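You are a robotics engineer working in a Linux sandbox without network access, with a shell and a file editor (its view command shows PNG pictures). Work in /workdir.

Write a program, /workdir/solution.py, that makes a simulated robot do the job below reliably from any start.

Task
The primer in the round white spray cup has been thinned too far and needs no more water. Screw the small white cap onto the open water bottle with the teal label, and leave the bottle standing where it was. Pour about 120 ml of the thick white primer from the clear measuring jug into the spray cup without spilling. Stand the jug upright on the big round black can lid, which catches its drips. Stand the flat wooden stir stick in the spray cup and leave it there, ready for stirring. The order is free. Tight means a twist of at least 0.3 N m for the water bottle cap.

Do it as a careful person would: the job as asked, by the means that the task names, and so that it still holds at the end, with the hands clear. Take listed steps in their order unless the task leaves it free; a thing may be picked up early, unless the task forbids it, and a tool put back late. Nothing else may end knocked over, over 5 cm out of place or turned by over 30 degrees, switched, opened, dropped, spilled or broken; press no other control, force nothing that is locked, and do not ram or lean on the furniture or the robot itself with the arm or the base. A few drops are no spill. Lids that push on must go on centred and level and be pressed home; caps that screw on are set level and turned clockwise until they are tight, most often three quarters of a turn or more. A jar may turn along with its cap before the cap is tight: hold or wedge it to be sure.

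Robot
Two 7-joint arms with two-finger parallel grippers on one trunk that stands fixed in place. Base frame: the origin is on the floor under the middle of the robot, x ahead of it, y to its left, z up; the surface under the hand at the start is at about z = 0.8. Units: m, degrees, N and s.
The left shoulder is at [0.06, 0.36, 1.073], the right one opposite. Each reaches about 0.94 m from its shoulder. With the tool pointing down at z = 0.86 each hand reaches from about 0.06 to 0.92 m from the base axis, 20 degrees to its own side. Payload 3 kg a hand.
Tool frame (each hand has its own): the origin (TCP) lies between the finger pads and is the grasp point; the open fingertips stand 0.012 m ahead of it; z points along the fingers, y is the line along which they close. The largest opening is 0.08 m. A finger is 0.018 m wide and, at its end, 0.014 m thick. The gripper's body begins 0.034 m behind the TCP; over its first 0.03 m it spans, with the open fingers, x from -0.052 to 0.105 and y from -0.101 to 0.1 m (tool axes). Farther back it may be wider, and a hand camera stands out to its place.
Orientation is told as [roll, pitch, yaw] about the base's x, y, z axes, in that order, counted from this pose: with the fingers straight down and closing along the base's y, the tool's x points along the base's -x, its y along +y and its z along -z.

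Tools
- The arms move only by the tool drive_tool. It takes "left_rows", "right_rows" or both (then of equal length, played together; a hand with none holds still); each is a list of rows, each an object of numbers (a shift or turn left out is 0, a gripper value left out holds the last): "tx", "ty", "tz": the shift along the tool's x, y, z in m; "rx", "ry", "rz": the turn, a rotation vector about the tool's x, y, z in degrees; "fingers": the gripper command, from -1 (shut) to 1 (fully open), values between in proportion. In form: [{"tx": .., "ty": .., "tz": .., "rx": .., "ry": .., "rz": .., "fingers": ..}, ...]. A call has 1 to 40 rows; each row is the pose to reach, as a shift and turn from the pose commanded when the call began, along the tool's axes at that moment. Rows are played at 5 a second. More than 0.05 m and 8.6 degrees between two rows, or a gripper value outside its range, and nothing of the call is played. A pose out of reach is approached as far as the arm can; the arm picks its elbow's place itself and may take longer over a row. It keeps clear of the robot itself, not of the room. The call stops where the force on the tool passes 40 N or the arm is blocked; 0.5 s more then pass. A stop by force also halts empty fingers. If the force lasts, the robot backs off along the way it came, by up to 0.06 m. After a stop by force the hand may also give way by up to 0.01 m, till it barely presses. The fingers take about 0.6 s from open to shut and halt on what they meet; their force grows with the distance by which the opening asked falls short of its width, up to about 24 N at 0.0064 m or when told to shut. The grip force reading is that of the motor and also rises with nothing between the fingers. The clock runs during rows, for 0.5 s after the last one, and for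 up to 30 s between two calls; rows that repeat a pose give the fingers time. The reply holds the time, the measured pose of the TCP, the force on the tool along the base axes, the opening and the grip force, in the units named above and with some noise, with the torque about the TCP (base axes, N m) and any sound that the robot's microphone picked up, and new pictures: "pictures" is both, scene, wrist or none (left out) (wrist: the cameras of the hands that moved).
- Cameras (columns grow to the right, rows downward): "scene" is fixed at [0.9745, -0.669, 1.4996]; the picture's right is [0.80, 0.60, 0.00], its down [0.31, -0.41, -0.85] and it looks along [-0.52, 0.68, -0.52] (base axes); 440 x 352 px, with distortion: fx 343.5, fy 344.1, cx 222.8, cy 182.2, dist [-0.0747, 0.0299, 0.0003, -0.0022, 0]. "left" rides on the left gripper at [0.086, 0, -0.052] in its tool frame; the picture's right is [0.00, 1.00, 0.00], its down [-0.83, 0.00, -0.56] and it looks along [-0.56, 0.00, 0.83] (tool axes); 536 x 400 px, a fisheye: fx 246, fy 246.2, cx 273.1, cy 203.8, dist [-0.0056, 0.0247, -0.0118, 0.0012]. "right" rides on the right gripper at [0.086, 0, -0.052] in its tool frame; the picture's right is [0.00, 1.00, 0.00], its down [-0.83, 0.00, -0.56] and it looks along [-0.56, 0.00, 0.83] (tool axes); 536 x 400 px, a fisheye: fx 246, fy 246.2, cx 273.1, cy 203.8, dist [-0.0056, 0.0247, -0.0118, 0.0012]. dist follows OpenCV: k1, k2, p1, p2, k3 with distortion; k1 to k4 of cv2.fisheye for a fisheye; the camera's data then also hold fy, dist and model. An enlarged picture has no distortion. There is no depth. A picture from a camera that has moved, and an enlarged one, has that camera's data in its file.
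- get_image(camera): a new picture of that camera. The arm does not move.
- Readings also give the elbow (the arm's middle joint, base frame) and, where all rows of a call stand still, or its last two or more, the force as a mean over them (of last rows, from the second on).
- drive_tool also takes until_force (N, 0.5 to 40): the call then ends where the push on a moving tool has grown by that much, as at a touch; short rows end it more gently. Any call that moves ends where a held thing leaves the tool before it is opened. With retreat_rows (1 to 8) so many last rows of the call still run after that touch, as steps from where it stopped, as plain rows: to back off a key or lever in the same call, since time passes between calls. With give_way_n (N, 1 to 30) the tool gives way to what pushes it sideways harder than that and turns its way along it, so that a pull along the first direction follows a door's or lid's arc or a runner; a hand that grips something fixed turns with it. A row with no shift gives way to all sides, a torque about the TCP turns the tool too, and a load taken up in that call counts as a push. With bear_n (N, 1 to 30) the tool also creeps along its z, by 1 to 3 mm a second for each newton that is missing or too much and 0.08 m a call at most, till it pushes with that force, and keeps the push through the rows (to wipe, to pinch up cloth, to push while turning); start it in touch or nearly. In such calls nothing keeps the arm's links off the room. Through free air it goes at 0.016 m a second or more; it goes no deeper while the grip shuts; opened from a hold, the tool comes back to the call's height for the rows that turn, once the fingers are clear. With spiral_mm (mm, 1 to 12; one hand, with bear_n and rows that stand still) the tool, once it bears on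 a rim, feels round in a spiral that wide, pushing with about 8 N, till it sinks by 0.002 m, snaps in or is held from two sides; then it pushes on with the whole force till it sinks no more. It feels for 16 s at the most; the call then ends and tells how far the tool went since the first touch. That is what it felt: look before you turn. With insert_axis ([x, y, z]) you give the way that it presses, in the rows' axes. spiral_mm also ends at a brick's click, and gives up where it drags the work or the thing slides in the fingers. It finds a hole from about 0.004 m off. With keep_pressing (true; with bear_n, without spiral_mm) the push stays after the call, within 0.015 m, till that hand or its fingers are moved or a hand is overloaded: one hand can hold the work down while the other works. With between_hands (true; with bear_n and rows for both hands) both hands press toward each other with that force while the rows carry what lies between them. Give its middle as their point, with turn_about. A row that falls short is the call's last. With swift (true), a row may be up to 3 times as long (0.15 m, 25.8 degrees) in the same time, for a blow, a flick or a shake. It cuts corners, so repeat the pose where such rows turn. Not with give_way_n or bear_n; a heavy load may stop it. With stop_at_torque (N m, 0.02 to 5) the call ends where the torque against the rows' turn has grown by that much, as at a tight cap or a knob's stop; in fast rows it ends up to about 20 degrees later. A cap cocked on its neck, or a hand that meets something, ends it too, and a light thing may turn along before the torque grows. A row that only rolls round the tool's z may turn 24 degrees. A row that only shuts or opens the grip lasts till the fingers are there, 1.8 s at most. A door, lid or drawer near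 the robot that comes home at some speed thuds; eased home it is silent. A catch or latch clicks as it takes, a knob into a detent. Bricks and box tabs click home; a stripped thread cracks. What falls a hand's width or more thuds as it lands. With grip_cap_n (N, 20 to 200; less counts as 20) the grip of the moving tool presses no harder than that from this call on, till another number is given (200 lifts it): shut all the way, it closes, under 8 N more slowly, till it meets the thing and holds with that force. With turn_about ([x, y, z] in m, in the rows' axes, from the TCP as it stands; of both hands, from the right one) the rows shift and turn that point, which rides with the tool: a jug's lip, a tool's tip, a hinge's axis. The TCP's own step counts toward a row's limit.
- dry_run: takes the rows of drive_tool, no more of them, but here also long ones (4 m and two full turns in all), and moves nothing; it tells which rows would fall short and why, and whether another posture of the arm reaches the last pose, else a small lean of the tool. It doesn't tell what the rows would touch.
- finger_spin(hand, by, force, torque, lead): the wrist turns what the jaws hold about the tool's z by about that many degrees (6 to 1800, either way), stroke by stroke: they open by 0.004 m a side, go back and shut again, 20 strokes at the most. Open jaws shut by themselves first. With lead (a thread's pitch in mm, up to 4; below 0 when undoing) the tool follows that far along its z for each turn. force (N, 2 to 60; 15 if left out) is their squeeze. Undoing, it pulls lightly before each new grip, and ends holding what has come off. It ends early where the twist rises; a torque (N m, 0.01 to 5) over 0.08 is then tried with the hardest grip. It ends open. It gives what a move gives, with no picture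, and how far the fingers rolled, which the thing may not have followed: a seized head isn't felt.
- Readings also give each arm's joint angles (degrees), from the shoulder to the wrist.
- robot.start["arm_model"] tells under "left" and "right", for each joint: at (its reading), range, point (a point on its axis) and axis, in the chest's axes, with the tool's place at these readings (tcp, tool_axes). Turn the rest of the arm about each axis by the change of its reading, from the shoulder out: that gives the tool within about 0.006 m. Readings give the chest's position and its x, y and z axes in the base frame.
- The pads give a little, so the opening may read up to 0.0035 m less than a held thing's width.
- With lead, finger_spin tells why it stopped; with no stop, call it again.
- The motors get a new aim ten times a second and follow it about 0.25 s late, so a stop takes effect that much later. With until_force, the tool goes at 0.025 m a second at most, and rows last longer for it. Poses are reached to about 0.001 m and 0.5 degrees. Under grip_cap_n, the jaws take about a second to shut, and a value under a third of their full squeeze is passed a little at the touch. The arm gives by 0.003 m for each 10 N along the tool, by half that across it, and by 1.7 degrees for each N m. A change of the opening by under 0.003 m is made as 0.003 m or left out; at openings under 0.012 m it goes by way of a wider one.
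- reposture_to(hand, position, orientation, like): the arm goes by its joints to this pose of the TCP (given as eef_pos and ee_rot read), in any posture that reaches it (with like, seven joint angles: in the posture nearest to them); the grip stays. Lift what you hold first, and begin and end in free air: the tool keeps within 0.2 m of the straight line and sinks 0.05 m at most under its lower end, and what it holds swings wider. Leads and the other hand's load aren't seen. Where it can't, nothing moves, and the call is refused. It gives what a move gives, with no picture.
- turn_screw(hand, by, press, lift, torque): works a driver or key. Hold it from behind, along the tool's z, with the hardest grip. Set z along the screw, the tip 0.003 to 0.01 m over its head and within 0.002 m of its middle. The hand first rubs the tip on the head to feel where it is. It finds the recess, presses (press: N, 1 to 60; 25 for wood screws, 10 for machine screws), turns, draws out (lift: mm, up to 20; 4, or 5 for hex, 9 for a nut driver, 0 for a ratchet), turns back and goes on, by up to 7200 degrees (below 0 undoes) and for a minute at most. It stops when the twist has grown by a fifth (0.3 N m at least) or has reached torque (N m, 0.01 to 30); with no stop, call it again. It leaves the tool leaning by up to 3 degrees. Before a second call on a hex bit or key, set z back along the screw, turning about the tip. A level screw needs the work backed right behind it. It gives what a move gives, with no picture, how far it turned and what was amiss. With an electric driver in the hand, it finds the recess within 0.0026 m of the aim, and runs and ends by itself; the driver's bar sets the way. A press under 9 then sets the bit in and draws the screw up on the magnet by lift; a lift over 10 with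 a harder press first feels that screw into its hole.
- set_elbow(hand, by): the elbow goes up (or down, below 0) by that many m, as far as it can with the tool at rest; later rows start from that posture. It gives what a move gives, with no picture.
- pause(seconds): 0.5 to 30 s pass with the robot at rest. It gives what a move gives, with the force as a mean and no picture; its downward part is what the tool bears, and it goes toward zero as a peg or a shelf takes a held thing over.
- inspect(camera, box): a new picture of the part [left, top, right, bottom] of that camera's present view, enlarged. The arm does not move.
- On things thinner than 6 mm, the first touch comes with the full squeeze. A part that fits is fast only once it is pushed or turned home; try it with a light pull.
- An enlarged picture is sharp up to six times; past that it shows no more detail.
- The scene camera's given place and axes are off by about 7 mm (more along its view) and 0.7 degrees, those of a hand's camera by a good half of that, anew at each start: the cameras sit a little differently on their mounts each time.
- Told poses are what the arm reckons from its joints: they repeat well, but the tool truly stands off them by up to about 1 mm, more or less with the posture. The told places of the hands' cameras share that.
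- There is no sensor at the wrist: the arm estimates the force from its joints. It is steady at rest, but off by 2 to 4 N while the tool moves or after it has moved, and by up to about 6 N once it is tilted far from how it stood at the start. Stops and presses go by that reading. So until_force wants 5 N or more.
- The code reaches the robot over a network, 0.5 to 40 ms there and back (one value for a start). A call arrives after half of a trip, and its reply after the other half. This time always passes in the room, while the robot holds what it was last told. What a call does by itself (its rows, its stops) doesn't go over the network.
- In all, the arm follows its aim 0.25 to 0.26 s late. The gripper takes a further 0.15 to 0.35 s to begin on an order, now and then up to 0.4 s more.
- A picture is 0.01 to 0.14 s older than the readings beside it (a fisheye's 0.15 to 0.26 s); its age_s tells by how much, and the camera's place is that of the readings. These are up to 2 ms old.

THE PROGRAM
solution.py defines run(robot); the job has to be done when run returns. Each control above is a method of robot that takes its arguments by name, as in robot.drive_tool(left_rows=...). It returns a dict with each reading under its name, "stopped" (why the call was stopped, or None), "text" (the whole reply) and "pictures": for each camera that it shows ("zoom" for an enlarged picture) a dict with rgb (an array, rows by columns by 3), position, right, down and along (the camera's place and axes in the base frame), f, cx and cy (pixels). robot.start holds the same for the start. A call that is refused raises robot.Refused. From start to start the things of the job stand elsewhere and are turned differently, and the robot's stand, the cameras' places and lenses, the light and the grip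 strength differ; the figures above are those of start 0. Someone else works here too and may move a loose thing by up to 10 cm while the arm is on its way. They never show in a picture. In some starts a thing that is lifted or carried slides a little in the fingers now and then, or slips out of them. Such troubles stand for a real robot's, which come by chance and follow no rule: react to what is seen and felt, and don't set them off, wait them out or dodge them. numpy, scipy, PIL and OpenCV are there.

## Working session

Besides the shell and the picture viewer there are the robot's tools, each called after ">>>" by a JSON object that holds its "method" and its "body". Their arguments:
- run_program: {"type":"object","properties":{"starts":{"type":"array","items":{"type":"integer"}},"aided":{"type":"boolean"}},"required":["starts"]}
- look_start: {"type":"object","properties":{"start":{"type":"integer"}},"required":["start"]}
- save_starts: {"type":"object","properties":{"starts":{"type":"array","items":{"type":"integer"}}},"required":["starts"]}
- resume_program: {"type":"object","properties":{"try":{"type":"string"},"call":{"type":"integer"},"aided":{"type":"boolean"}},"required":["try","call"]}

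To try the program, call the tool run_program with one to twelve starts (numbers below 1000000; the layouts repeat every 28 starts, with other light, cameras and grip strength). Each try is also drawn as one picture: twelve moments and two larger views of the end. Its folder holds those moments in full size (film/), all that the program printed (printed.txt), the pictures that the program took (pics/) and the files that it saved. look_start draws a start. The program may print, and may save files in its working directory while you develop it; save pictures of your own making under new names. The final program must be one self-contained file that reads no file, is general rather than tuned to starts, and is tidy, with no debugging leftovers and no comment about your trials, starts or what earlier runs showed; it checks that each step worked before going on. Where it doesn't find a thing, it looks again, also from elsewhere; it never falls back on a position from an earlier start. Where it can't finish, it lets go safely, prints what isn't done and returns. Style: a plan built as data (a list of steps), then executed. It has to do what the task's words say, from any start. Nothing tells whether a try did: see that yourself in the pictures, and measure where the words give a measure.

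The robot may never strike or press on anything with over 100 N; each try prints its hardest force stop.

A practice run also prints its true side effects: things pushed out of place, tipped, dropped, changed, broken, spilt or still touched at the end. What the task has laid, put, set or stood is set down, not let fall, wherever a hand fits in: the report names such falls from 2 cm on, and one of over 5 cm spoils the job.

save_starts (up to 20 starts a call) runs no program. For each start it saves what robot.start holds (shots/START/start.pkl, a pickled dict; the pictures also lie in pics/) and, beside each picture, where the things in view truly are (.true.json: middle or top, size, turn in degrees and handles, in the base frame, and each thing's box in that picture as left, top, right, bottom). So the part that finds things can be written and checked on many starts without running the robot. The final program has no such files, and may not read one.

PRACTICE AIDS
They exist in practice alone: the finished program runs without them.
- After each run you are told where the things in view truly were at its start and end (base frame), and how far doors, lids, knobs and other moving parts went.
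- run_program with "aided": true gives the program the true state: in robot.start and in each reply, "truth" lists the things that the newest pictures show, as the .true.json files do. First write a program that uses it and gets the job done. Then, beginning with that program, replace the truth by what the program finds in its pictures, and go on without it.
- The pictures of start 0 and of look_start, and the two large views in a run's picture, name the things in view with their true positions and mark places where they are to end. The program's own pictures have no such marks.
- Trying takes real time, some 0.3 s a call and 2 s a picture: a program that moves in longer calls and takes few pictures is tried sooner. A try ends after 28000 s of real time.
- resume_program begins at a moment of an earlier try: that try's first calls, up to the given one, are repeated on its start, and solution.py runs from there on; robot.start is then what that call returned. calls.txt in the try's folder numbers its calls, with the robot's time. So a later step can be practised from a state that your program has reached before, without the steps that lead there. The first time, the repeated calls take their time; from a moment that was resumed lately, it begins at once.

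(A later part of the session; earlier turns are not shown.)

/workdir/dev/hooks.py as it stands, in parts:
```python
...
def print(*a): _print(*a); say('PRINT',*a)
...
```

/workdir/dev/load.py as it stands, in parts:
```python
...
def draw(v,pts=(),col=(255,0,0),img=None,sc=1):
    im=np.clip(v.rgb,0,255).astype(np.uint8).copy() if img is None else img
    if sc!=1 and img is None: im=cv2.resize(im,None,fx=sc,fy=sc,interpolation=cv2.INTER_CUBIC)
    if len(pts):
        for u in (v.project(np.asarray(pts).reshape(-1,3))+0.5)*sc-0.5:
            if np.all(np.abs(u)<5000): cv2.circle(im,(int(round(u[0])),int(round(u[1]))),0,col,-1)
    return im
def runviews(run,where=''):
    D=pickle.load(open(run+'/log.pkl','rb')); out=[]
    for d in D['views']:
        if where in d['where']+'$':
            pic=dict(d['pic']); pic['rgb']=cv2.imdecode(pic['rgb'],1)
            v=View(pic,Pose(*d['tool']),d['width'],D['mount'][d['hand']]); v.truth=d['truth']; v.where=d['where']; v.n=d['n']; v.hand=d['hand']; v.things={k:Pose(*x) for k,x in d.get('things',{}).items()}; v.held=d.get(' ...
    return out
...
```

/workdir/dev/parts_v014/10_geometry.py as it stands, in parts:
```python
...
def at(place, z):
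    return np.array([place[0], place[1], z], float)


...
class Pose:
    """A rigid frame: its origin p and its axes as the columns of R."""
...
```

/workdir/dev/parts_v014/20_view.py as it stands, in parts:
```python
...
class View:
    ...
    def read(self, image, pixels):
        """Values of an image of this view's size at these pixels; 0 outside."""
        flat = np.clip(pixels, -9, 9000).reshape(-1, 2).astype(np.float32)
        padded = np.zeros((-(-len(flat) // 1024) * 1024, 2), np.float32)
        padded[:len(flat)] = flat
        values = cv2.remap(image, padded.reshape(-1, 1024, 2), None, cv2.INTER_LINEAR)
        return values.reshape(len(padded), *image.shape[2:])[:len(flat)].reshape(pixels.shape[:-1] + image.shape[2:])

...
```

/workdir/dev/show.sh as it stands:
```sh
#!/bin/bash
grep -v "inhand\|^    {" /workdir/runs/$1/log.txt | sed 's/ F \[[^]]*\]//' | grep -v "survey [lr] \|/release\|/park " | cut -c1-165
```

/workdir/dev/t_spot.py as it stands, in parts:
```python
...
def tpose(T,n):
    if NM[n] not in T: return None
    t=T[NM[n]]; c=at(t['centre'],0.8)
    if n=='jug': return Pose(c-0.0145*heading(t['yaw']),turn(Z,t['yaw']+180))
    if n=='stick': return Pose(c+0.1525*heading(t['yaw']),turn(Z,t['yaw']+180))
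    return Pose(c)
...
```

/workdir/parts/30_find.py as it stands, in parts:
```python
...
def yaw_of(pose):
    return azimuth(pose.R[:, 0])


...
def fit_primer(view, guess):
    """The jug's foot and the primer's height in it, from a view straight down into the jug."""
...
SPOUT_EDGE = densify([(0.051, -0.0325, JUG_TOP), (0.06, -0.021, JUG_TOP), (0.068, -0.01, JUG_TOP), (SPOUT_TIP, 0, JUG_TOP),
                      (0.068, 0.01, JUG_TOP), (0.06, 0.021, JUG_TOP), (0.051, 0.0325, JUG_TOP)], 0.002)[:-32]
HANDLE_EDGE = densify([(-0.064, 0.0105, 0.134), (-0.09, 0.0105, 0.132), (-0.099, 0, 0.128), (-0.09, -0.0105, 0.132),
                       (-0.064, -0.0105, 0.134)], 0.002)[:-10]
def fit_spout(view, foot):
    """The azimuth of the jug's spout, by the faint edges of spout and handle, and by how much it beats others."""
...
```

>>> {"method": "run_program", "body": {"starts": [61,73,58,63,56,71,75,76,80,81,60,72], "aided": true}}

```text
start 61: the program ran to its end; ended at 494 s after 208 calls; force stops 0; side effects: none; picture: runs/016_start61/film.png
truly, at the start (base frame, m): water bottle middle [0.336, -0.233, 0.899], turned 45.0 degrees; measuring jug middle [0.364, -0.03, 0.872], turned 81.0 degrees; spray cup middle [0.611, -0.016, 0.86], turned -76.0 degrees; primer can lid middle [0.38, 0.18, 0.804], turned -90.0 degrees; stir stick middle [0.225, -0.115, 0.802], turned 90.0 degrees; water bottle cap middle [0.37, -0.35, 0.805], turned -90.0 degrees
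truly, at the end (base frame, m): water bottle middle [0.334, -0.232, 0.899], turned 41.0 degrees; measuring jug middle [0.384, 0.167, 0.881], turned -83.0 degrees; spray cup middle [0.612, -0.016, 0.86], turned -76.0 degrees; primer can lid middle [0.38, 0.179, 0.804], turned -90.0 degrees; stir stick middle [0.644, -0.009, 0.957], turned -168.0 degrees; gun battery middle [0.606, 0.664, 1.031], turned -6.0 degrees; water bottle cap middle [0.334, -0.232, 0.997], turned 59.0 degrees; spray gun middle [0.676, 0.657, 0.911], turned -6.0 degrees
done: pour about 120 ml of primer into the spray cup
done: stand the jug on the can lid
done: screw the cap onto the water bottle
done: stand the stir stick in the spray cup
calls 208 clock 494.2 real 2270

start 73: the program ran to its end; ended at 408 s after 148 calls; force stops 0; side effects: none; picture: runs/016_start73/film.png
truly, at the start (base frame, m): water bottle middle [0.338, -0.131, 0.899], turned -163.0 degrees; measuring jug middle [0.41, 0.115, 0.872], turned -90.0 degrees; spray cup middle [0.64, 0.207, 0.86], turned -167.0 degrees; primer can lid middle [0.38, 0.33, 0.804], turned -90.0 degrees; stir stick middle [0.245, 0.035, 0.802], turned 87.0 degrees
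truly, at the end (base frame, m): water bottle middle [0.336, -0.131, 0.899], turned -166.0 degrees; measuring jug middle [0.389, 0.32, 0.881], turned -61.0 degrees; spray cup middle [0.641, 0.207, 0.86], turned -168.0 degrees; primer can lid middle [0.38, 0.33, 0.804], turned -90.0 degrees; stir stick middle [0.671, 0.216, 0.957], turned -170.0 degrees
truly, parts that move: primer can bail turns from 127 (shut) to 0 (open) degrees: 127 at the start, 127 to 127 on the way, 127 at the end
done: pour about 120 ml of primer into the spray cup
done: stand the jug on the can lid
done: screw the cap onto the water bottle
done: stand the stir stick in the spray cup
calls 148 clock 407.9 real 2180

start 58: the program ran to its end; ended at 369 s after 145 calls; force stops 0; side effects: none; picture: runs/016_start58/film.png
truly, at the start (base frame, m): water bottle middle [0.395, -0.177, 0.899], turned 12.0 degrees; measuring jug middle [0.39, 0.029, 0.872], turned -86.0 degrees; spray cup middle [0.858, -0.129, 0.86], turned -121.0 degrees; primer can lid middle [0.38, 0.28, 0.804], turned -90.0 degrees; stir stick middle [0.27, -0.05, 0.802], turned -90.0 degrees; paint can key middle [0.784, 0.221, 0.803], turned -51.0 degrees
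truly, at the end (base frame, m): water bottle middle [0.395, -0.178, 0.899], turned 23.0 degrees; measuring jug middle [0.388, 0.268, 0.881], turned -23.0 degrees; spray cup middle [0.858, -0.129, 0.86], turned -120.0 degrees; primer can lid middle [0.38, 0.28, 0.804], turned -90.0 degrees; stir stick middle [0.884, -0.113, 0.957], turned -148.0 degrees; water bottle cap middle [0.395, -0.178, 0.997], turned 148.0 degrees
truly, parts that move: primer can bail turns from 127 (shut) to 0 (open) degrees: 127 at the start, 127 to 127 on the way, 127 at the end
done: pour about 120 ml of primer into the spray cup
done: stand the jug on the can lid
done: screw the cap onto the water bottle
done: stand the stir stick in the spray cup
calls 145 clock 369.4 real 2051

start 63: the program ran to its end; ended at 848 s after 321 calls; force stops 1, the hardest at 40 N; side effects: none; picture: runs/016_start63/film.png
truly, at the start (base frame, m): water bottle middle [0.437, -0.224, 0.899], turned -6.0 degrees; measuring jug middle [0.424, -0.039, 0.872], turned 105.0 degrees; spray cup middle [0.803, -0.111, 0.86], turned -95.0 degrees; primer can lid middle [0.43, 0.23, 0.804], turned -90.0 degrees; stir stick middle [0.306, -0.059, 0.802], turned -90.0 degrees; water bottle cap middle [0.42, -0.3, 0.805], turned -90.0 degrees
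truly, at the end (base frame, m): water bottle middle [0.437, -0.224, 0.899], turned -5.0 degrees; measuring jug middle [0.42, 0.244, 0.881], turned 97.0 degrees; spray cup middle [0.805, -0.116, 0.86], turned -96.0 degrees; primer can lid middle [0.43, 0.23, 0.804], turned -90.0 degrees; stir stick middle [0.836, -0.118, 0.957], turned 177.0 degrees; water bottle cap middle [0.437, -0.224, 0.997], turned 6.0 degrees
truly, parts that move: primer can bail turns from 127 (shut) to 0 (open) degrees: 127 at the start, 127 to 127 on the way, 127 at the end; gun battery latch turns from 0 (shut) to 45 (open) degrees: -0 at the start, -0 to -0 on the way, -0 at the end
pour about 120 ml of primer into the spray cup: the jug's spout cannot be made out
pour about 120 ml of primer into the spray cup: the jug's spout cannot be made out
pour about 120 ml of primer into the spray cup: the jug's spout cannot be made out
pour about 120 ml of primer into the spray cup: the jug's spout cannot be made out
pour about 120 ml of primer into the spray cup: the jug's spout cannot be made out
stand the jug on the can lid: the jug's spout cannot be made out
stand the jug on the can lid: the jug's spout cannot be made out
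stand the jug on the can lid: the jug's spout cannot be made out
stand the jug on the can lid: the jug's spout cannot be made out
stand the jug on the can lid: the jug's spout cannot be made out
stand the jug on the can lid: the jug's spout cannot be made out
screw the cap onto the water bottle: the cap is not where it was
NOT DONE: pour about 120 ml of primer into the spray cup
NOT DONE: stand the jug on the can lid
done: screw the cap onto the water bottle
done: stand the stir stick in the spray cup
calls 321 clock 848.1 real 2766

start 56: the program ran to its end; ended at 381 s after 147 calls; force stops 0; side effects: none; picture: runs/016_start56/film.png
truly, at the start (base frame, m): water bottle middle [0.386, -0.261, 0.899], turned -81.0 degrees; measuring jug middle [0.475, 0.018, 0.872], turned 87.0 degrees; spray cup middle [0.852, 0.028, 0.86], turned 4.0 degrees; primer can lid middle [0.48, 0.28, 0.804], turned -90.0 degrees; stir stick middle [0.338, 0.05, 0.802], turned -97.0 degrees; water bottle cap middle [0.47, -0.25, 0.805], turned -90.0 degrees
truly, at the end (base frame, m): water bottle middle [0.386, -0.26, 0.899], turned -87.0 degrees; measuring jug middle [0.492, 0.273, 0.881], turned -45.0 degrees; spray cup middle [0.853, 0.029, 0.86], turned 4.0 degrees; primer can lid middle [0.48, 0.28, 0.804], turned -90.0 degrees; stir stick middle [0.885, 0.033, 0.957], turned -177.0 degrees; water bottle cap middle [0.386, -0.26, 0.997], turned 64.0 degrees
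truly, parts that move: primer can bail turns from 127 (shut) to 0 (open) degrees: 127 at the start, 127 to 127 on the way, 127 at the end
done: pour about 120 ml of primer into the spray cup
done: stand the jug on the can lid
done: screw the cap onto the water bottle
done: stand the stir stick in the spray cup
calls 147 clock 380.5 real 1841

start 71: the program ran to its end; ended at 583 s after 221 calls; force stops 0; side effects: none; picture: runs/016_start71/film.png
truly, at the start (base frame, m): water bottle middle [0.367, -0.234, 0.899], turned 145.0 degrees; measuring jug middle [0.47, -0.003, 0.872], turned -106.0 degrees; spray cup middle [0.752, -0.111, 0.86], turned 142.0 degrees; primer can lid middle [0.48, 0.33, 0.804], turned -90.0 degrees; stir stick middle [0.37, 0.0, 0.802], turned -90.0 degrees; water bottle cap middle [0.47, -0.2, 0.805], turned -90.0 degrees
truly, at the end (base frame, m): water bottle middle [0.367, -0.233, 0.899], turned 143.0 degrees; measuring jug middle [0.467, 0.342, 0.881], turned 145.0 degrees; spray cup middle [0.753, -0.11, 0.86], turned 144.0 degrees; primer can lid middle [0.48, 0.33, 0.804], turned -90.0 degrees; stir stick middle [0.783, -0.115, 0.957], turned 174.0 degrees; water bottle cap middle [0.367, -0.233, 0.997], turned 57.0 degrees
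truly, parts that move: primer can bail turns from 127 (shut) to 0 (open) degrees: 127 at the start, 127 to 127 on the way, 127 at the end
screw the cap onto the water bottle: the right hand ended 0.000 m and 0 degrees off its goal: stopped in row 3 (left hand): the held thing left the tool; the commanded pose is now the measured one
stand the stir stick in the spray cup: the stick no longer shows where it was
done: pour about 120 ml of primer into the spray cup
done: stand the jug on the can lid
done: screw the cap onto the water bottle
done: stand the stir stick in the spray cup
calls 221 clock 583.2 real 2163

start 75: the program ran to its end; ended at 365 s after 144 calls; force stops 0; side effects: none; picture: runs/016_start75/film.png
truly, at the start (base frame, m): water bottle middle [0.477, -0.379, 0.899], turned -157.0 degrees; measuring jug middle [0.474, -0.023, 0.872], turned -99.0 degrees; spray cup middle [0.677, 0.136, 0.86], turned 170.0 degrees; primer can lid middle [0.48, 0.23, 0.804], turned -90.0 degrees; stir stick middle [0.37, -0.1, 0.802], turned -90.0 degrees; water bottle cap middle [0.47, -0.3, 0.805], turned -90.0 degrees
truly, at the end (base frame, m): water bottle middle [0.477, -0.379, 0.899], turned -151.0 degrees; measuring jug middle [0.486, 0.218, 0.881], turned -77.0 degrees; spray cup middle [0.68, 0.135, 0.86], turned 170.0 degrees; primer can lid middle [0.48, 0.23, 0.804], turned -90.0 degrees; stir stick middle [0.702, 0.156, 0.957], turned -140.0 degrees; water bottle cap middle [0.477, -0.379, 0.997], turned 49.0 degrees; gun battery latch middle [0.646, 0.72, 1.032], turned to -0.0 degrees (shut 0.0, open 45.0)
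truly, parts that move: gun battery latch turns from 0 (shut) to 45 (open) degrees: -0 at the start, -0 to -0 on the way, -0 at the end
done: pour about 120 ml of primer into the spray cup
done: stand the jug on the can lid
done: screw the cap onto the water bottle
done: stand the stir stick in the spray cup
calls 144 clock 364.6 real 1662

start 76: the program ran to its end; ended at 521 s after 203 calls; force stops 0; side effects: none; picture: runs/016_start76/film.png
truly, at the start (base frame, m): water bottle middle [0.408, -0.128, 0.899], turned 128.0 degrees; measuring jug middle [0.395, 0.058, 0.872], turned -82.0 degrees; spray cup middle [0.64, 0.093, 0.86], turned -10.0 degrees; primer can lid middle [0.38, 0.33, 0.804], turned -90.0 degrees; stir stick middle [0.261, 0.049, 0.802], turned 76.0 degrees; water bottle cap middle [0.37, -0.2, 0.805], turned -90.0 degrees
truly, at the end (base frame, m): water bottle middle [0.406, -0.128, 0.899], turned 121.0 degrees; measuring jug middle [0.388, 0.32, 0.881], turned -77.0 degrees; spray cup middle [0.64, 0.093, 0.86], turned -10.0 degrees; primer can lid middle [0.38, 0.33, 0.804], turned -90.0 degrees; stir stick middle [0.61, 0.098, 0.957], turned -7.0 degrees
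truly, parts that move: primer can bail turns from 127 (shut) to 0 (open) degrees: 127 at the start, 127 to 127 on the way, 127 at the end
stand the stir stick in the spray cup: the stick no longer shows where it was
done: pour about 120 ml of primer into the spray cup
done: stand the jug on the can lid
done: screw the cap onto the water bottle
done: stand the stir stick in the spray cup
calls 203 clock 520.5 real 2525

start 80: the program ran to its end; ended at 371 s after 145 calls; force stops 0; side effects: none; picture: runs/016_start80/film.png
truly, at the start (base frame, m): water bottle middle [0.338, -0.202, 0.899], turned 15.0 degrees; measuring jug middle [0.425, 0.104, 0.872], turned -66.0 degrees; spray cup middle [0.82, 0.089, 0.86], turned -149.0 degrees; primer can lid middle [0.43, 0.33, 0.804], turned -90.0 degrees; stir stick middle [0.264, -0.05, 0.802], turned -90.0 degrees; water bottle cap middle [0.42, -0.2, 0.805], turned -90.0 degrees
truly, at the end (base frame, m): water bottle middle [0.34, -0.203, 0.899], turned 22.0 degrees; measuring jug middle [0.446, 0.337, 0.881], turned 15.0 degrees; spray cup middle [0.821, 0.09, 0.86], turned -148.0 degrees; primer can lid middle [0.43, 0.33, 0.804], turned -90.0 degrees; stir stick middle [0.851, 0.095, 0.957], turned -169.0 degrees; water bottle cap middle [0.34, -0.203, 0.997], turned 67.0 degrees; gun battery latch middle [0.596, 0.82, 1.032], turned to -0.0 degrees (shut 0.0, open 45.0)
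truly, parts that move: gun battery latch turns from 0 (shut) to 45 (open) degrees: -0 at the start, -0 to -0 on the way, -0 at the end; primer can bail turns from 127 (shut) to 0 (open) degrees: 127 at the start, 127 to 127 on the way, 127 at the end
done: pour about 120 ml of primer into the spray cup
done: stand the jug on the can lid
done: screw the cap onto the water bottle
done: stand the stir stick in the spray cup
calls 145 clock 370.6 real 1741

start 81: the program ran to its end; ended at 381 s after 146 calls; force stops 0; side effects: none; picture: runs/016_start81/film.png
truly, at the start (base frame, m): water bottle middle [0.53, -0.219, 0.899], turned 71.0 degrees; measuring jug middle [0.56, 0.015, 0.872], turned -90.0 degrees; spray cup middle [0.832, -0.184, 0.86], turned 169.0 degrees; primer can lid middle [0.53, 0.23, 0.804], turned -90.0 degrees; stir stick middle [0.376, -0.014, 0.802], turned 93.0 degrees; water bottle cap middle [0.52, -0.3, 0.805], turned -90.0 degrees
truly, at the end (base frame, m): water bottle middle [0.531, -0.219, 0.899], turned 73.0 degrees; measuring jug middle [0.541, 0.223, 0.881], turned -28.0 degrees; spray cup middle [0.832, -0.184, 0.86], turned 169.0 degrees; primer can lid middle [0.53, 0.23, 0.804], turned -90.0 degrees; stir stick middle [0.811, -0.16, 0.957], turned -47.0 degrees; water bottle cap middle [0.531, -0.219, 0.997], turned 68.0 degrees
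done: pour about 120 ml of primer into the spray cup
done: stand the jug on the can lid
done: screw the cap onto the water bottle
done: stand the stir stick in the spray cup
calls 146 clock 380.9 real 1990

start 60: the program ran to its end; ended at 340 s after 129 calls; force stops 0; side effects: none; picture: runs/016_start60/film.png
truly, at the start (base frame, m): water bottle middle [0.348, -0.12, 0.899], turned 93.0 degrees; measuring jug middle [0.41, 0.065, 0.872], turned -90.0 degrees; spray cup middle [0.694, -0.124, 0.86], turned -146.0 degrees; primer can lid middle [0.38, 0.28, 0.804], turned -90.0 degrees; stir stick middle [0.282, -0.196, 0.802], turned 87.0 degrees; paint can key middle [0.784, 0.221, 0.803], turned -51.0 degrees; water bottle cap middle [0.37, -0.25, 0.805], turned -90.0 degrees
truly, at the end (base frame, m): water bottle middle [0.347, -0.12, 0.899], turned 96.0 degrees; measuring jug middle [0.385, 0.264, 0.881], turned -76.0 degrees; spray cup middle [0.694, -0.123, 0.86], turned -146.0 degrees; primer can lid middle [0.38, 0.28, 0.804], turned -90.0 degrees; stir stick middle [0.684, -0.094, 0.957], turned -68.0 degrees; gun battery latch middle [0.546, 0.77, 1.032], turned to -0.0 degrees (shut 0.0, open 45.0); gun battery middle [0.606, 0.764, 1.031], turned -6.0 degrees
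truly, parts that move: gun battery latch turns from 0 (shut) to 45 (open) degrees: -0 at the start, -0 to -0 on the way, -0 at the end
done: pour about 120 ml of primer into the spray cup
done: stand the jug on the can lid
done: screw the cap onto the water bottle
done: stand the stir stick in the spray cup
calls 129 clock 340.1 real 1708

start 72: the program ran to its end; ended at 324 s after 126 calls; force stops 0; side effects: none; picture: runs/016_start72/film.png
truly, at the start (base frame, m): water bottle middle [0.397, -0.43, 0.899], turned 91.0 degrees; measuring jug middle [0.51, -0.035, 0.872], turned -90.0 degrees; spray cup middle [0.875, -0.22, 0.86], turned -2.0 degrees; primer can lid middle [0.48, 0.18, 0.804], turned -90.0 degrees; stir stick middle [0.353, -0.01, 0.802], turned -89.0 degrees; water bottle cap middle [0.47, -0.35, 0.805], turned -90.0 degrees
truly, at the end (base frame, m): water bottle middle [0.396, -0.429, 0.899], turned 97.0 degrees; measuring jug middle [0.486, 0.165, 0.881], turned -62.0 degrees; spray cup middle [0.874, -0.22, 0.86], turned -2.0 degrees; primer can lid middle [0.48, 0.18, 0.804], turned -90.0 degrees; stir stick middle [0.849, -0.199, 0.957], turned -38.0 degrees; water bottle cap middle [0.396, -0.429, 0.997], turned -51.0 degrees
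truly, parts that move: primer can bail turns from 127 (shut) to 0 (open) degrees: 127 at the start, 127 to 127 on the way, 127 at the end
done: pour about 120 ml of primer into the spray cup
done: stand the jug on the can lid
done: screw the cap onto the water bottle
done: stand the stir stick in the spray cup
calls 126 clock 324.5 real 1786
```

```bash
cd /workdir; echo 63; dev/show.sh 016_start63 | grep "STOP\|= examine_jug\|~ fit_spout\|~ refit\|~ evid\|MOVED\|= examine_cap\|examine_cap/hover\|fit_round examine_cap" | cut -c1-200 | awk '!/~ evid/ || ++n<3 || /cap 0.4/' | head -34; echo 71; dev/show.sh 016_start71 | grep -B9 -A3 "held thing left" | head -16; echo 61; dev/show.sh 016_start61 | grep "= examine_jug\|plan cap\|put_down/lower\|DRY" | cut -c1-140 | uniq -c -f2 | head -20; grep -h -B2 "refit confirm stick 0.[0-4]" runs/016*/log.txt | cut -c1-120
```

```text
63
  ~ evidence cup 0.76 jug 0.67 lid 0.70 bottle 0.48 stick 0.92 cap 0.60 can 0.37
  ~ fit_spout examine_jug 0.28
  = examine_jug jug -0.3,+1.0 +0.0deg full 411 left 411 poured 0
  ~ refit confirm jug 0.86 1.7
  ~ refit confirm cup 0.69 4.2
  ~ refit confirm cup 0.69 7.6
  ~ refit confirm lid 0.54 4.5
37 120s stand_jug/lower r [0.3894 0.2733 0.9415] w 0.0042 q [ 38  36  30  94 -34  49  43] STOP stopped in row 19 (right hand): the force on the tool changed by as mu
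  ~ fit_spout examine_jug 0.03
  ~ evidence cup 0.70 jug 0.91 lid 0.49 bottle 0.52 stick 0.93 cap 0.68 can 0.23
  ~ fit_spout examine_jug 0.03
  ~ evidence cup 0.74 jug 0.92 lid 0.53 bottle 0.47 stick 0.93 cap 0.45 can 0.37
  ~ fit_spout examine_jug 0.02
  ~ fit_spout examine_jug 0.01
  ~ fit_spout examine_jug 0.02
  ~ evidence cup 0.74 jug 0.93 lid 0.53 bottle 0.47 stick 0.93 cap 0.45 can 0.37
  ~ fit_spout examine_jug 0.02
  ~ fit_spout examine_jug 0.00
  ~ fit_spout examine_jug 0.00
  ~ evidence cup 0.74 jug 0.93 lid 0.53 bottle 0.47 stick 0.93 cap 0.45 can 0.38
  ~ fit_spout examine_jug 0.06
  ~ fit_spout examine_jug 0.02
  ~ fit_spout examine_jug 0.01
  ~ evidence cup 0.73 jug 0.93 lid 0.53 bottle 0.47 stick 0.93 cap 0.45 can 0.37
211 571s take_cap/grasp_cap/examine_cap/hover r [ 0.73   -0.2689  1.0428] w 0.0796 q [-6 33 14 75  6 84 50]  
  ~ fit_round examine_cap cap 0.27
229 612s take_cap/grasp_cap/examine_cap/hover r [ 0.485  -0.3019  1.0443] w 0.0796 q [-37 -11  42 129   8  77   0]  
  ~ fit_round examine_cap cap 0.91
  = examine_cap cap -0.9,-0.6 
  ~ refit confirm cap 0.71 0.3
251 662s take_cap/grasp_cap/examine_cap/hover r [ 0.4834 -0.0495  1.0427] w 0.0541 q [ -2   8  36 113   5  76  33]  
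  ~ fit_round examine_cap cap 0.92
  = examine_cap cap -0.2,-1.4 
  ~ refit confirm cap 0.92 0.8
71
84 210s take_cap/grasp_cap/take r [ 0.5021 -0.0833  0.8132] w 0.0462 q [ -3  27  32 131 -30  29  53]  
85 212s take_cap/grasp_cap/take r [ 0.5023 -0.0831  0.8135] w 0.0294 q [ -3  27  32 131 -30  28  53]  
86 214s take_cap/grasp_cap/take r [ 0.5015 -0.0828  0.8429] w 0.0294 q [ -6  23  36 132 -26  31  50]  
89 226s hold_bottle l [ 0.4209 -0.1928  0.905 ] w 0.0801 q [  58   49  -24   89   85  100 -139]  
91 229s hold_bottle/examine_neck/hover r [ 0.4333 -0.2337  1.0473] w 0.0291 q [-15 -17  29 136  12  77   8]  
  ~ fit_round examine_neck fitted cap 0.34
  ~ fit_neck examine_neck 0.99
  = examine_neck bottle +0.7,+1.0 
93 235s hold_bottle l [ 0.3719 -0.2295  0.905 ] w 0.0801 q [  -1   68   61   97   24   55 -116]  
94 237s hold_bottle l [ 0.3721 -0.2297  0.9053] w 0.0574 q [  -1   68   61   97   24   55 -116] STOP stopped in row 3 (left hand): the held thing left the tool; the 
96 238s hold_bottle/examine_neck/hover r [ 0.4339 -0.2329  1.0489] w 0.0291 q [-15 -17  29 135  12  78   8] STOP stopped in row 3 (left hand): the held thing left th
PRINT screw the cap onto the water bottle: the right hand ended 0.000 m and 0 degrees off its goal: stopped in row 3 (left hand): the held thing left the tool; the c
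97 242s clear_hands r [ 0.3393 -0.5401  1.2393] w 0.0291 q [-23 -40  -7 131  -4  90 -40]  
  ~ evidence cup 0.44 jug 0.95 lid 0.62 bottle 0.50 stick 0.92 can 0.41
  = survey cup +4.1,-9.0 jug +2.5,-0.1 +0.0deg lid +0.6,+2.5 bottle +0.7,+1.0 stick +1.2,-1.0 -0.0deg can +62.7,-39.7 
111 291s clear_hands/put_down r [ 0.5231 -0.0479  0.9759] w 0.0291 q [-11  12  46 123 -11  49  41]  
61
      1   = examine_jug jug +1.4,+0.7 +0.0deg full 407 left 407 poured 0
      1   = examine_jug jug +1.2,+0.3 +0.0deg full 407 left 305 poured 102
      1   = examine_jug jug +0.8,+0.6 +0.0deg full 407 left 267 poured 140
      1   = examine_jug jug +1.2,+0.2 +0.0deg full 407 left 267 poured 139
      1   ~ plan cap right lean -25
      1 107 267s take_cap/put_down/lower r [ 0.3689 -0.3508  0.8154] w 0.0292 q [-32   5  28 158  22  39  21]  
      1   ~ plan cap right lean -25
      1 127 301s take_cap/put_down/lower r [ 0.2673 -0.5245  0.8172] w 0.0292 q [-52   1  13 163   4  41   2]  
      1   ~ plan cap right lean 0
179 480s take_stick l [0.3678 0.0527 0.8447] w 0.0434 F [-0.1, 0.5, 1.0] q [ 25   8  19 150  -6  22 -41]  
  MOVED stick [0.37, 0.0, 0.802] y-90.0 -> [0.409, -0.044, 0.802] y-90.0 t0
  ~ refit confirm stick 0.17 13.7
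--
161 418s take_stick r [ 0.2415 -0.0379  0.8436] w 0.0454 F [-2.0, -1.7, 0.0] q [  0   0  61 162   0  18 -15]  
  MOVED stick [0.261, 0.049, 0.802] y76.0 -> [0.326, 0.081, 0.802] y77.0 t0
  ~ refit confirm stick 0.03 4.7
```

```bash
cd /workdir; cat > dev/t_b.py <<'E'
exec(open('/workdir/dev/t_spot.py').read().split("if __name__")[0])
ims=[]
for run,k in (('016_start63',0),('016_start63',1),('016_start63',3),('014_start45',2)):
    v=runviews('runs/'+run,'examine_jug$')[k]; T=v.truth; t=tpose(T,'jug'); t=Pose(at(t.p,0.808 if T['measuring jug']['centre'][2]>0.877 else 0.8),t.R)
    f,h,q=fit_primer(v,t); print(fit_spout(v,f),yaw_of(t))
    ims.append(cv2.resize(draw(v,t@np.concatenate([SPOUT_EDGE[::3],HANDLE_EDGE[::3]])),(400,400),interpolation=cv2.INTER_AREA))
cv2.imwrite('dev/v.png',np.hstack(ims)[...,::-1])
E
python dev/t_b.py
```

```text
(np.float64(285.0), np.float64(0.2835904103361859)) -75.00000000000003
(np.float64(278.0), np.float64(0.02799039967825867)) -82.99999999999999
(np.float64(32.0), np.float64(0.018157221142825142)) -82.99999999999999
(np.float64(120.0), np.float64(0.08126729114152975)) 119.0
```

View /workdir/dev/v.png

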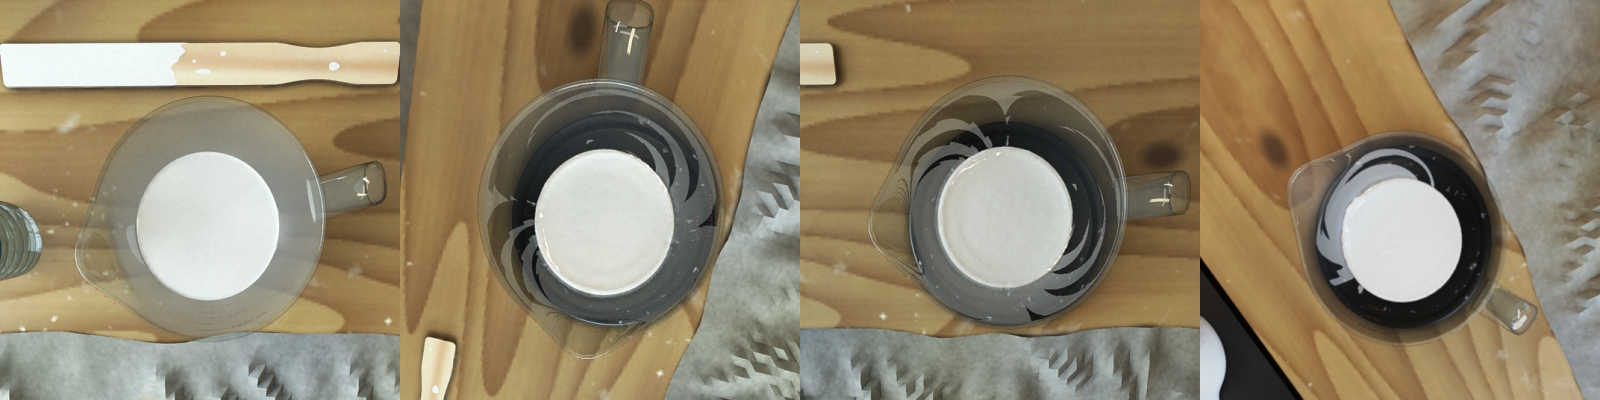

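```bash
cd /workdir; wc -l parts/*.py; cat parts/70_primer.py
```

```text
   97 parts/10_geometry.py
  126 parts/20_view.py
  392 parts/30_find.py
  169 parts/40_reach.py
   26 parts/45_liquid.py
   95 parts/50_rig.py
  288 parts/60_bench.py
  149 parts/70_primer.py
  155 parts/75_cap.py
  100 parts/80_stick.py
   50 parts/90_run.py
 1647 total


# ----------------------------------------------------------------------------- pouring the primer

PORTION, PORTION_SLACK = 120.0, 12.0             # ml
LID_TOP = BENCH + 0.008


def jug_grip(around, lean, flipped):
    """The tool in the jug's frame when it pinches the wall `around` degrees from the handle."""
    out, height = heading(180 + around), JUG_TOP - (0.024 - 0.0003 * abs(lean))
    z = unit(-Z - 0.066 * out)
    y = unit(out - z * (out @ z)) * (-1 if flipped else 1)
    z = turn(y, lean) @ z
    return Pose((bore(height) + 0.001) * out + height * Z, np.column_stack([np.cross(y, z), y, z]))


def sag(grip, volume):
    """By how many degrees the tilted jug hangs farther over than the hand that holds it."""
    return 0.0036 * volume - 0.02 * abs(math.degrees(math.asin(grip.R[2, 0])))


def pouring(cup, way, tilt, above=0.022):
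    """The jug with its spout over the cup's mouth, pointing along the azimuth `way`."""
    spout = Pose(at(cup.p, CUP_TOP + above) + 0.002 * heading(way), turn(Z, way) @ turn(Y, tilt))
    return spout @ Pose((-SPOUT_TIP, 0, -JUG_TOP))


class Primer:
    """Pours by the jug's tilt, measures by the level left in it, and stands the jug on the lid."""

    def __init__(self, bench):
        self.bench, self.rig = bench, bench.rig
        self.hand = self.grip = self.way = None
        self.full = self.left = None             # ml in the jug at first and now
        self.aimed = None                        # ml that the last pour was to leave in it

    def is_poured(self):
        return self.full is not None and self.full - self.left > PORTION - PORTION_SLACK

    def is_on_lid(self):
        things = self.bench.things
        return "jug" in things and "lid" in things and apart(things["jug"].p, things["lid"].p) < 0.02

    def examine_jug(self):
        """Look straight down into the jug for its place, its spout and the primer's level."""
        bench = self.bench
        bench.need("jug", "lid")
        foot, lid = bench.things["jug"].p, bench.things["lid"].p
        foot = at(foot, LID_TOP if apart(foot, lid) < 0.084 else BENCH)
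        hand = nearest_hand(lid)                 # one camera measures before and after, so that its error cancels
        if apart(shoulder(hand), foot) > 0.75:
            hand = OTHER[hand]
        bench.park(OTHER[hand])
        bench.hover(hand, foot, 1.17)
        view = self.rig.zoom(hand, foot + 0.13 * Z, 0.098)
        found, level, share = fit_primer(view, Pose(foot))
        expect(share > 0.5 and apart(found, foot) < 0.02, "the jug is not where it was")
        spout, lead = fit_spout(view, found)
        expect(lead > 0.1, "the jug's spout cannot be made out")
        bench.things["jug"], self.left = Pose(found, turn(Z, spout)), millilitres(level)
        self.full = self.full or self.left

    def grips(self, hand):
        """The ways for a hand to take the jug and later stand it on the lid, each with its cost."""
        things, fingers = self.bench.things, hand_points(0.03)
        lid = [Pose(at(things["lid"].p, LID_TOP), turn(Z, yaw)) for yaw in range(0, 360, 30)]
        for around, lean, flipped in itertools.product((26, -26, 36, -36, 50, -50), (0, 12, -12, 22, -22), (False, True)):
            grip = jug_grip(around, lean, flipped)
            grasp = things["jug"] @ grip
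            cost = (abs(around) / 50 + abs(lean) / 60 + strain(hand, grasp, grasp + 0.23 * Z)
                    + min(strain(hand, jug @ grip, jug @ grip + 0.22 * Z) for jug in lid)
                    + crowding(clearance(things, grasp @ fingers, ["jug"]), 0.006, 0.03))
            if cost < math.inf:
                yield cost, grip

    def plan_pour(self):
        bench = self.bench
        bench.need("jug", "cup", "lid", "bottle")
        bench.examine_cup()
        bench.park(*SIDES)
        jug, cup, options = bench.things["jug"], bench.things["cup"], []
        for hand in SIDES:
            home = azimuth(shoulder(hand) - cup.p)
            for (cost, grip), way in itertools.product(self.grips(hand), home + np.arange(-90, 91, 15)):
                poses = [pouring(cup, way, 45, 0.19), pouring(cup, way, 52), pouring(cup, way, 78)]
                cost += strain(hand, *(pose @ grip for pose in poses)) + abs(abs(way - home) - 50) / 200
                if cost < math.inf:
                    points = np.concatenate([grip @ HAND_BODY[::3], JUG_BODY[::2]])
                    gap = min(clearance(bench.things, pose @ points, ["jug", "cup"]) for pose in poses)
                    options.append((cost + crowding(gap, 0.015, 0.06), hand, grip, way))

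        def way_of(hand, grip, way):
            load = np.concatenate([OPEN_HAND, grip.inverse() @ JUG_BODY])
            return (bench.way_to(hand, jug @ grip) + bench.way_to(hand, pouring(cup, way, 45, 0.06) @ grip, load, jug @ grip)
                    + [pouring(cup, way, tilt) @ grip for tilt in (52, 78)])

        self.hand, self.grip, self.way = bench.choose(options, way_of, "pour")

    def plan_carry(self):
        bench = self.bench
        bench.park(*SIDES)
        jug, options = bench.things["jug"], [(cost, hand, grip) for hand in SIDES for cost, grip in self.grips(hand)]
        self.hand, self.grip = bench.choose(options, lambda hand, grip: bench.way_to(hand, jug @ grip), "the jug")

    def take_jug(self):
        bench, rig, hand = self.bench, self.rig, self.hand
        grasp = bench.things["jug"] @ self.grip
        rig.move(hand, bench.way_to(hand, grasp + 0.05 * Z), opening=0.028)
        bench.confirm("jug", rig.look(hand))
        bench.take(hand, "jug", grasp, (0.002, 0.009), JUG_BODY)

    def tip_jug(self):
        """Tilt the jug over the cup just so far that the portion runs out, and wait until it has."""
        bench, rig, hand = self.bench, self.rig, self.hand
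        cup, keep = bench.things["cup"], self.full - PORTION

        def tilted(*tilts, above=0.022):
            return [pouring(cup, self.way, tilt, above) @ self.grip for tilt in tilts]

        if self.aimed is not None:               # the last pour fell short: make up for most of its error
            keep -= 0.6 * (self.left - self.aimed)
        ready, tilt = tilt_keeping(self.left) - 9, tilt_keeping(keep) - sag(self.grip, keep)
        for way, pace in ((bench.way_to(hand, *tilted(45, above=0.06)), 0.6), (tilted(ready), 0.3)):
            rig.move(hand, way, pace=pace)
            bench.confirm("cup", bench.watch(OTHER[hand], cup.p + 0.06 * Z))
        try:
            for tilts, seconds in ((np.linspace(ready, tilt - 1, 30)[1:], 3), ([tilt], 13)):
                rig.move(hand, tilted(*tilts))
                rig.call("pause", seconds=seconds)
            self.aimed = keep
        finally:
            rig.follow({hand: tilted(ready)}, pace=0.25)
            rig.call("pause", seconds=4)         # the last drips fall into the cup
        rig.move(hand, tilted(45, above=0.06), pace=0.3, settle=0)

    def stand_jug(self):
        bench, rig, hand, grip = self.bench, self.rig, self.hand, self.grip
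        lid, points, options = bench.things["lid"], np.concatenate([grip @ HAND_BODY[::2], JUG_BODY]), []
        for yaw in range(0, 360, 15):
            jug = Pose(at(lid.p, LID_TOP), turn(Z, yaw))
            options.append((strain(hand, jug @ grip, jug @ grip + 0.22 * Z) + bench.turning(hand, jug @ grip)
                            + crowding(clearance(bench.things, jug @ points, ["lid", "stick"]), 0.01, 0.06), hand, jug))
        _, jug = bench.choose(options, lambda hand, jug: bench.way_to(hand, jug @ grip), "the lid")
        rig.move(hand, bench.way_to(hand, jug @ grip + 0.03 * Z), pace=0.6)
        bench.confirm("lid", bench.watch(OTHER[hand], lid.p))
        bench.lower(hand, jug @ grip, 0.004)
        bench.release(hand)
        bench.things["jug"] = jug
```

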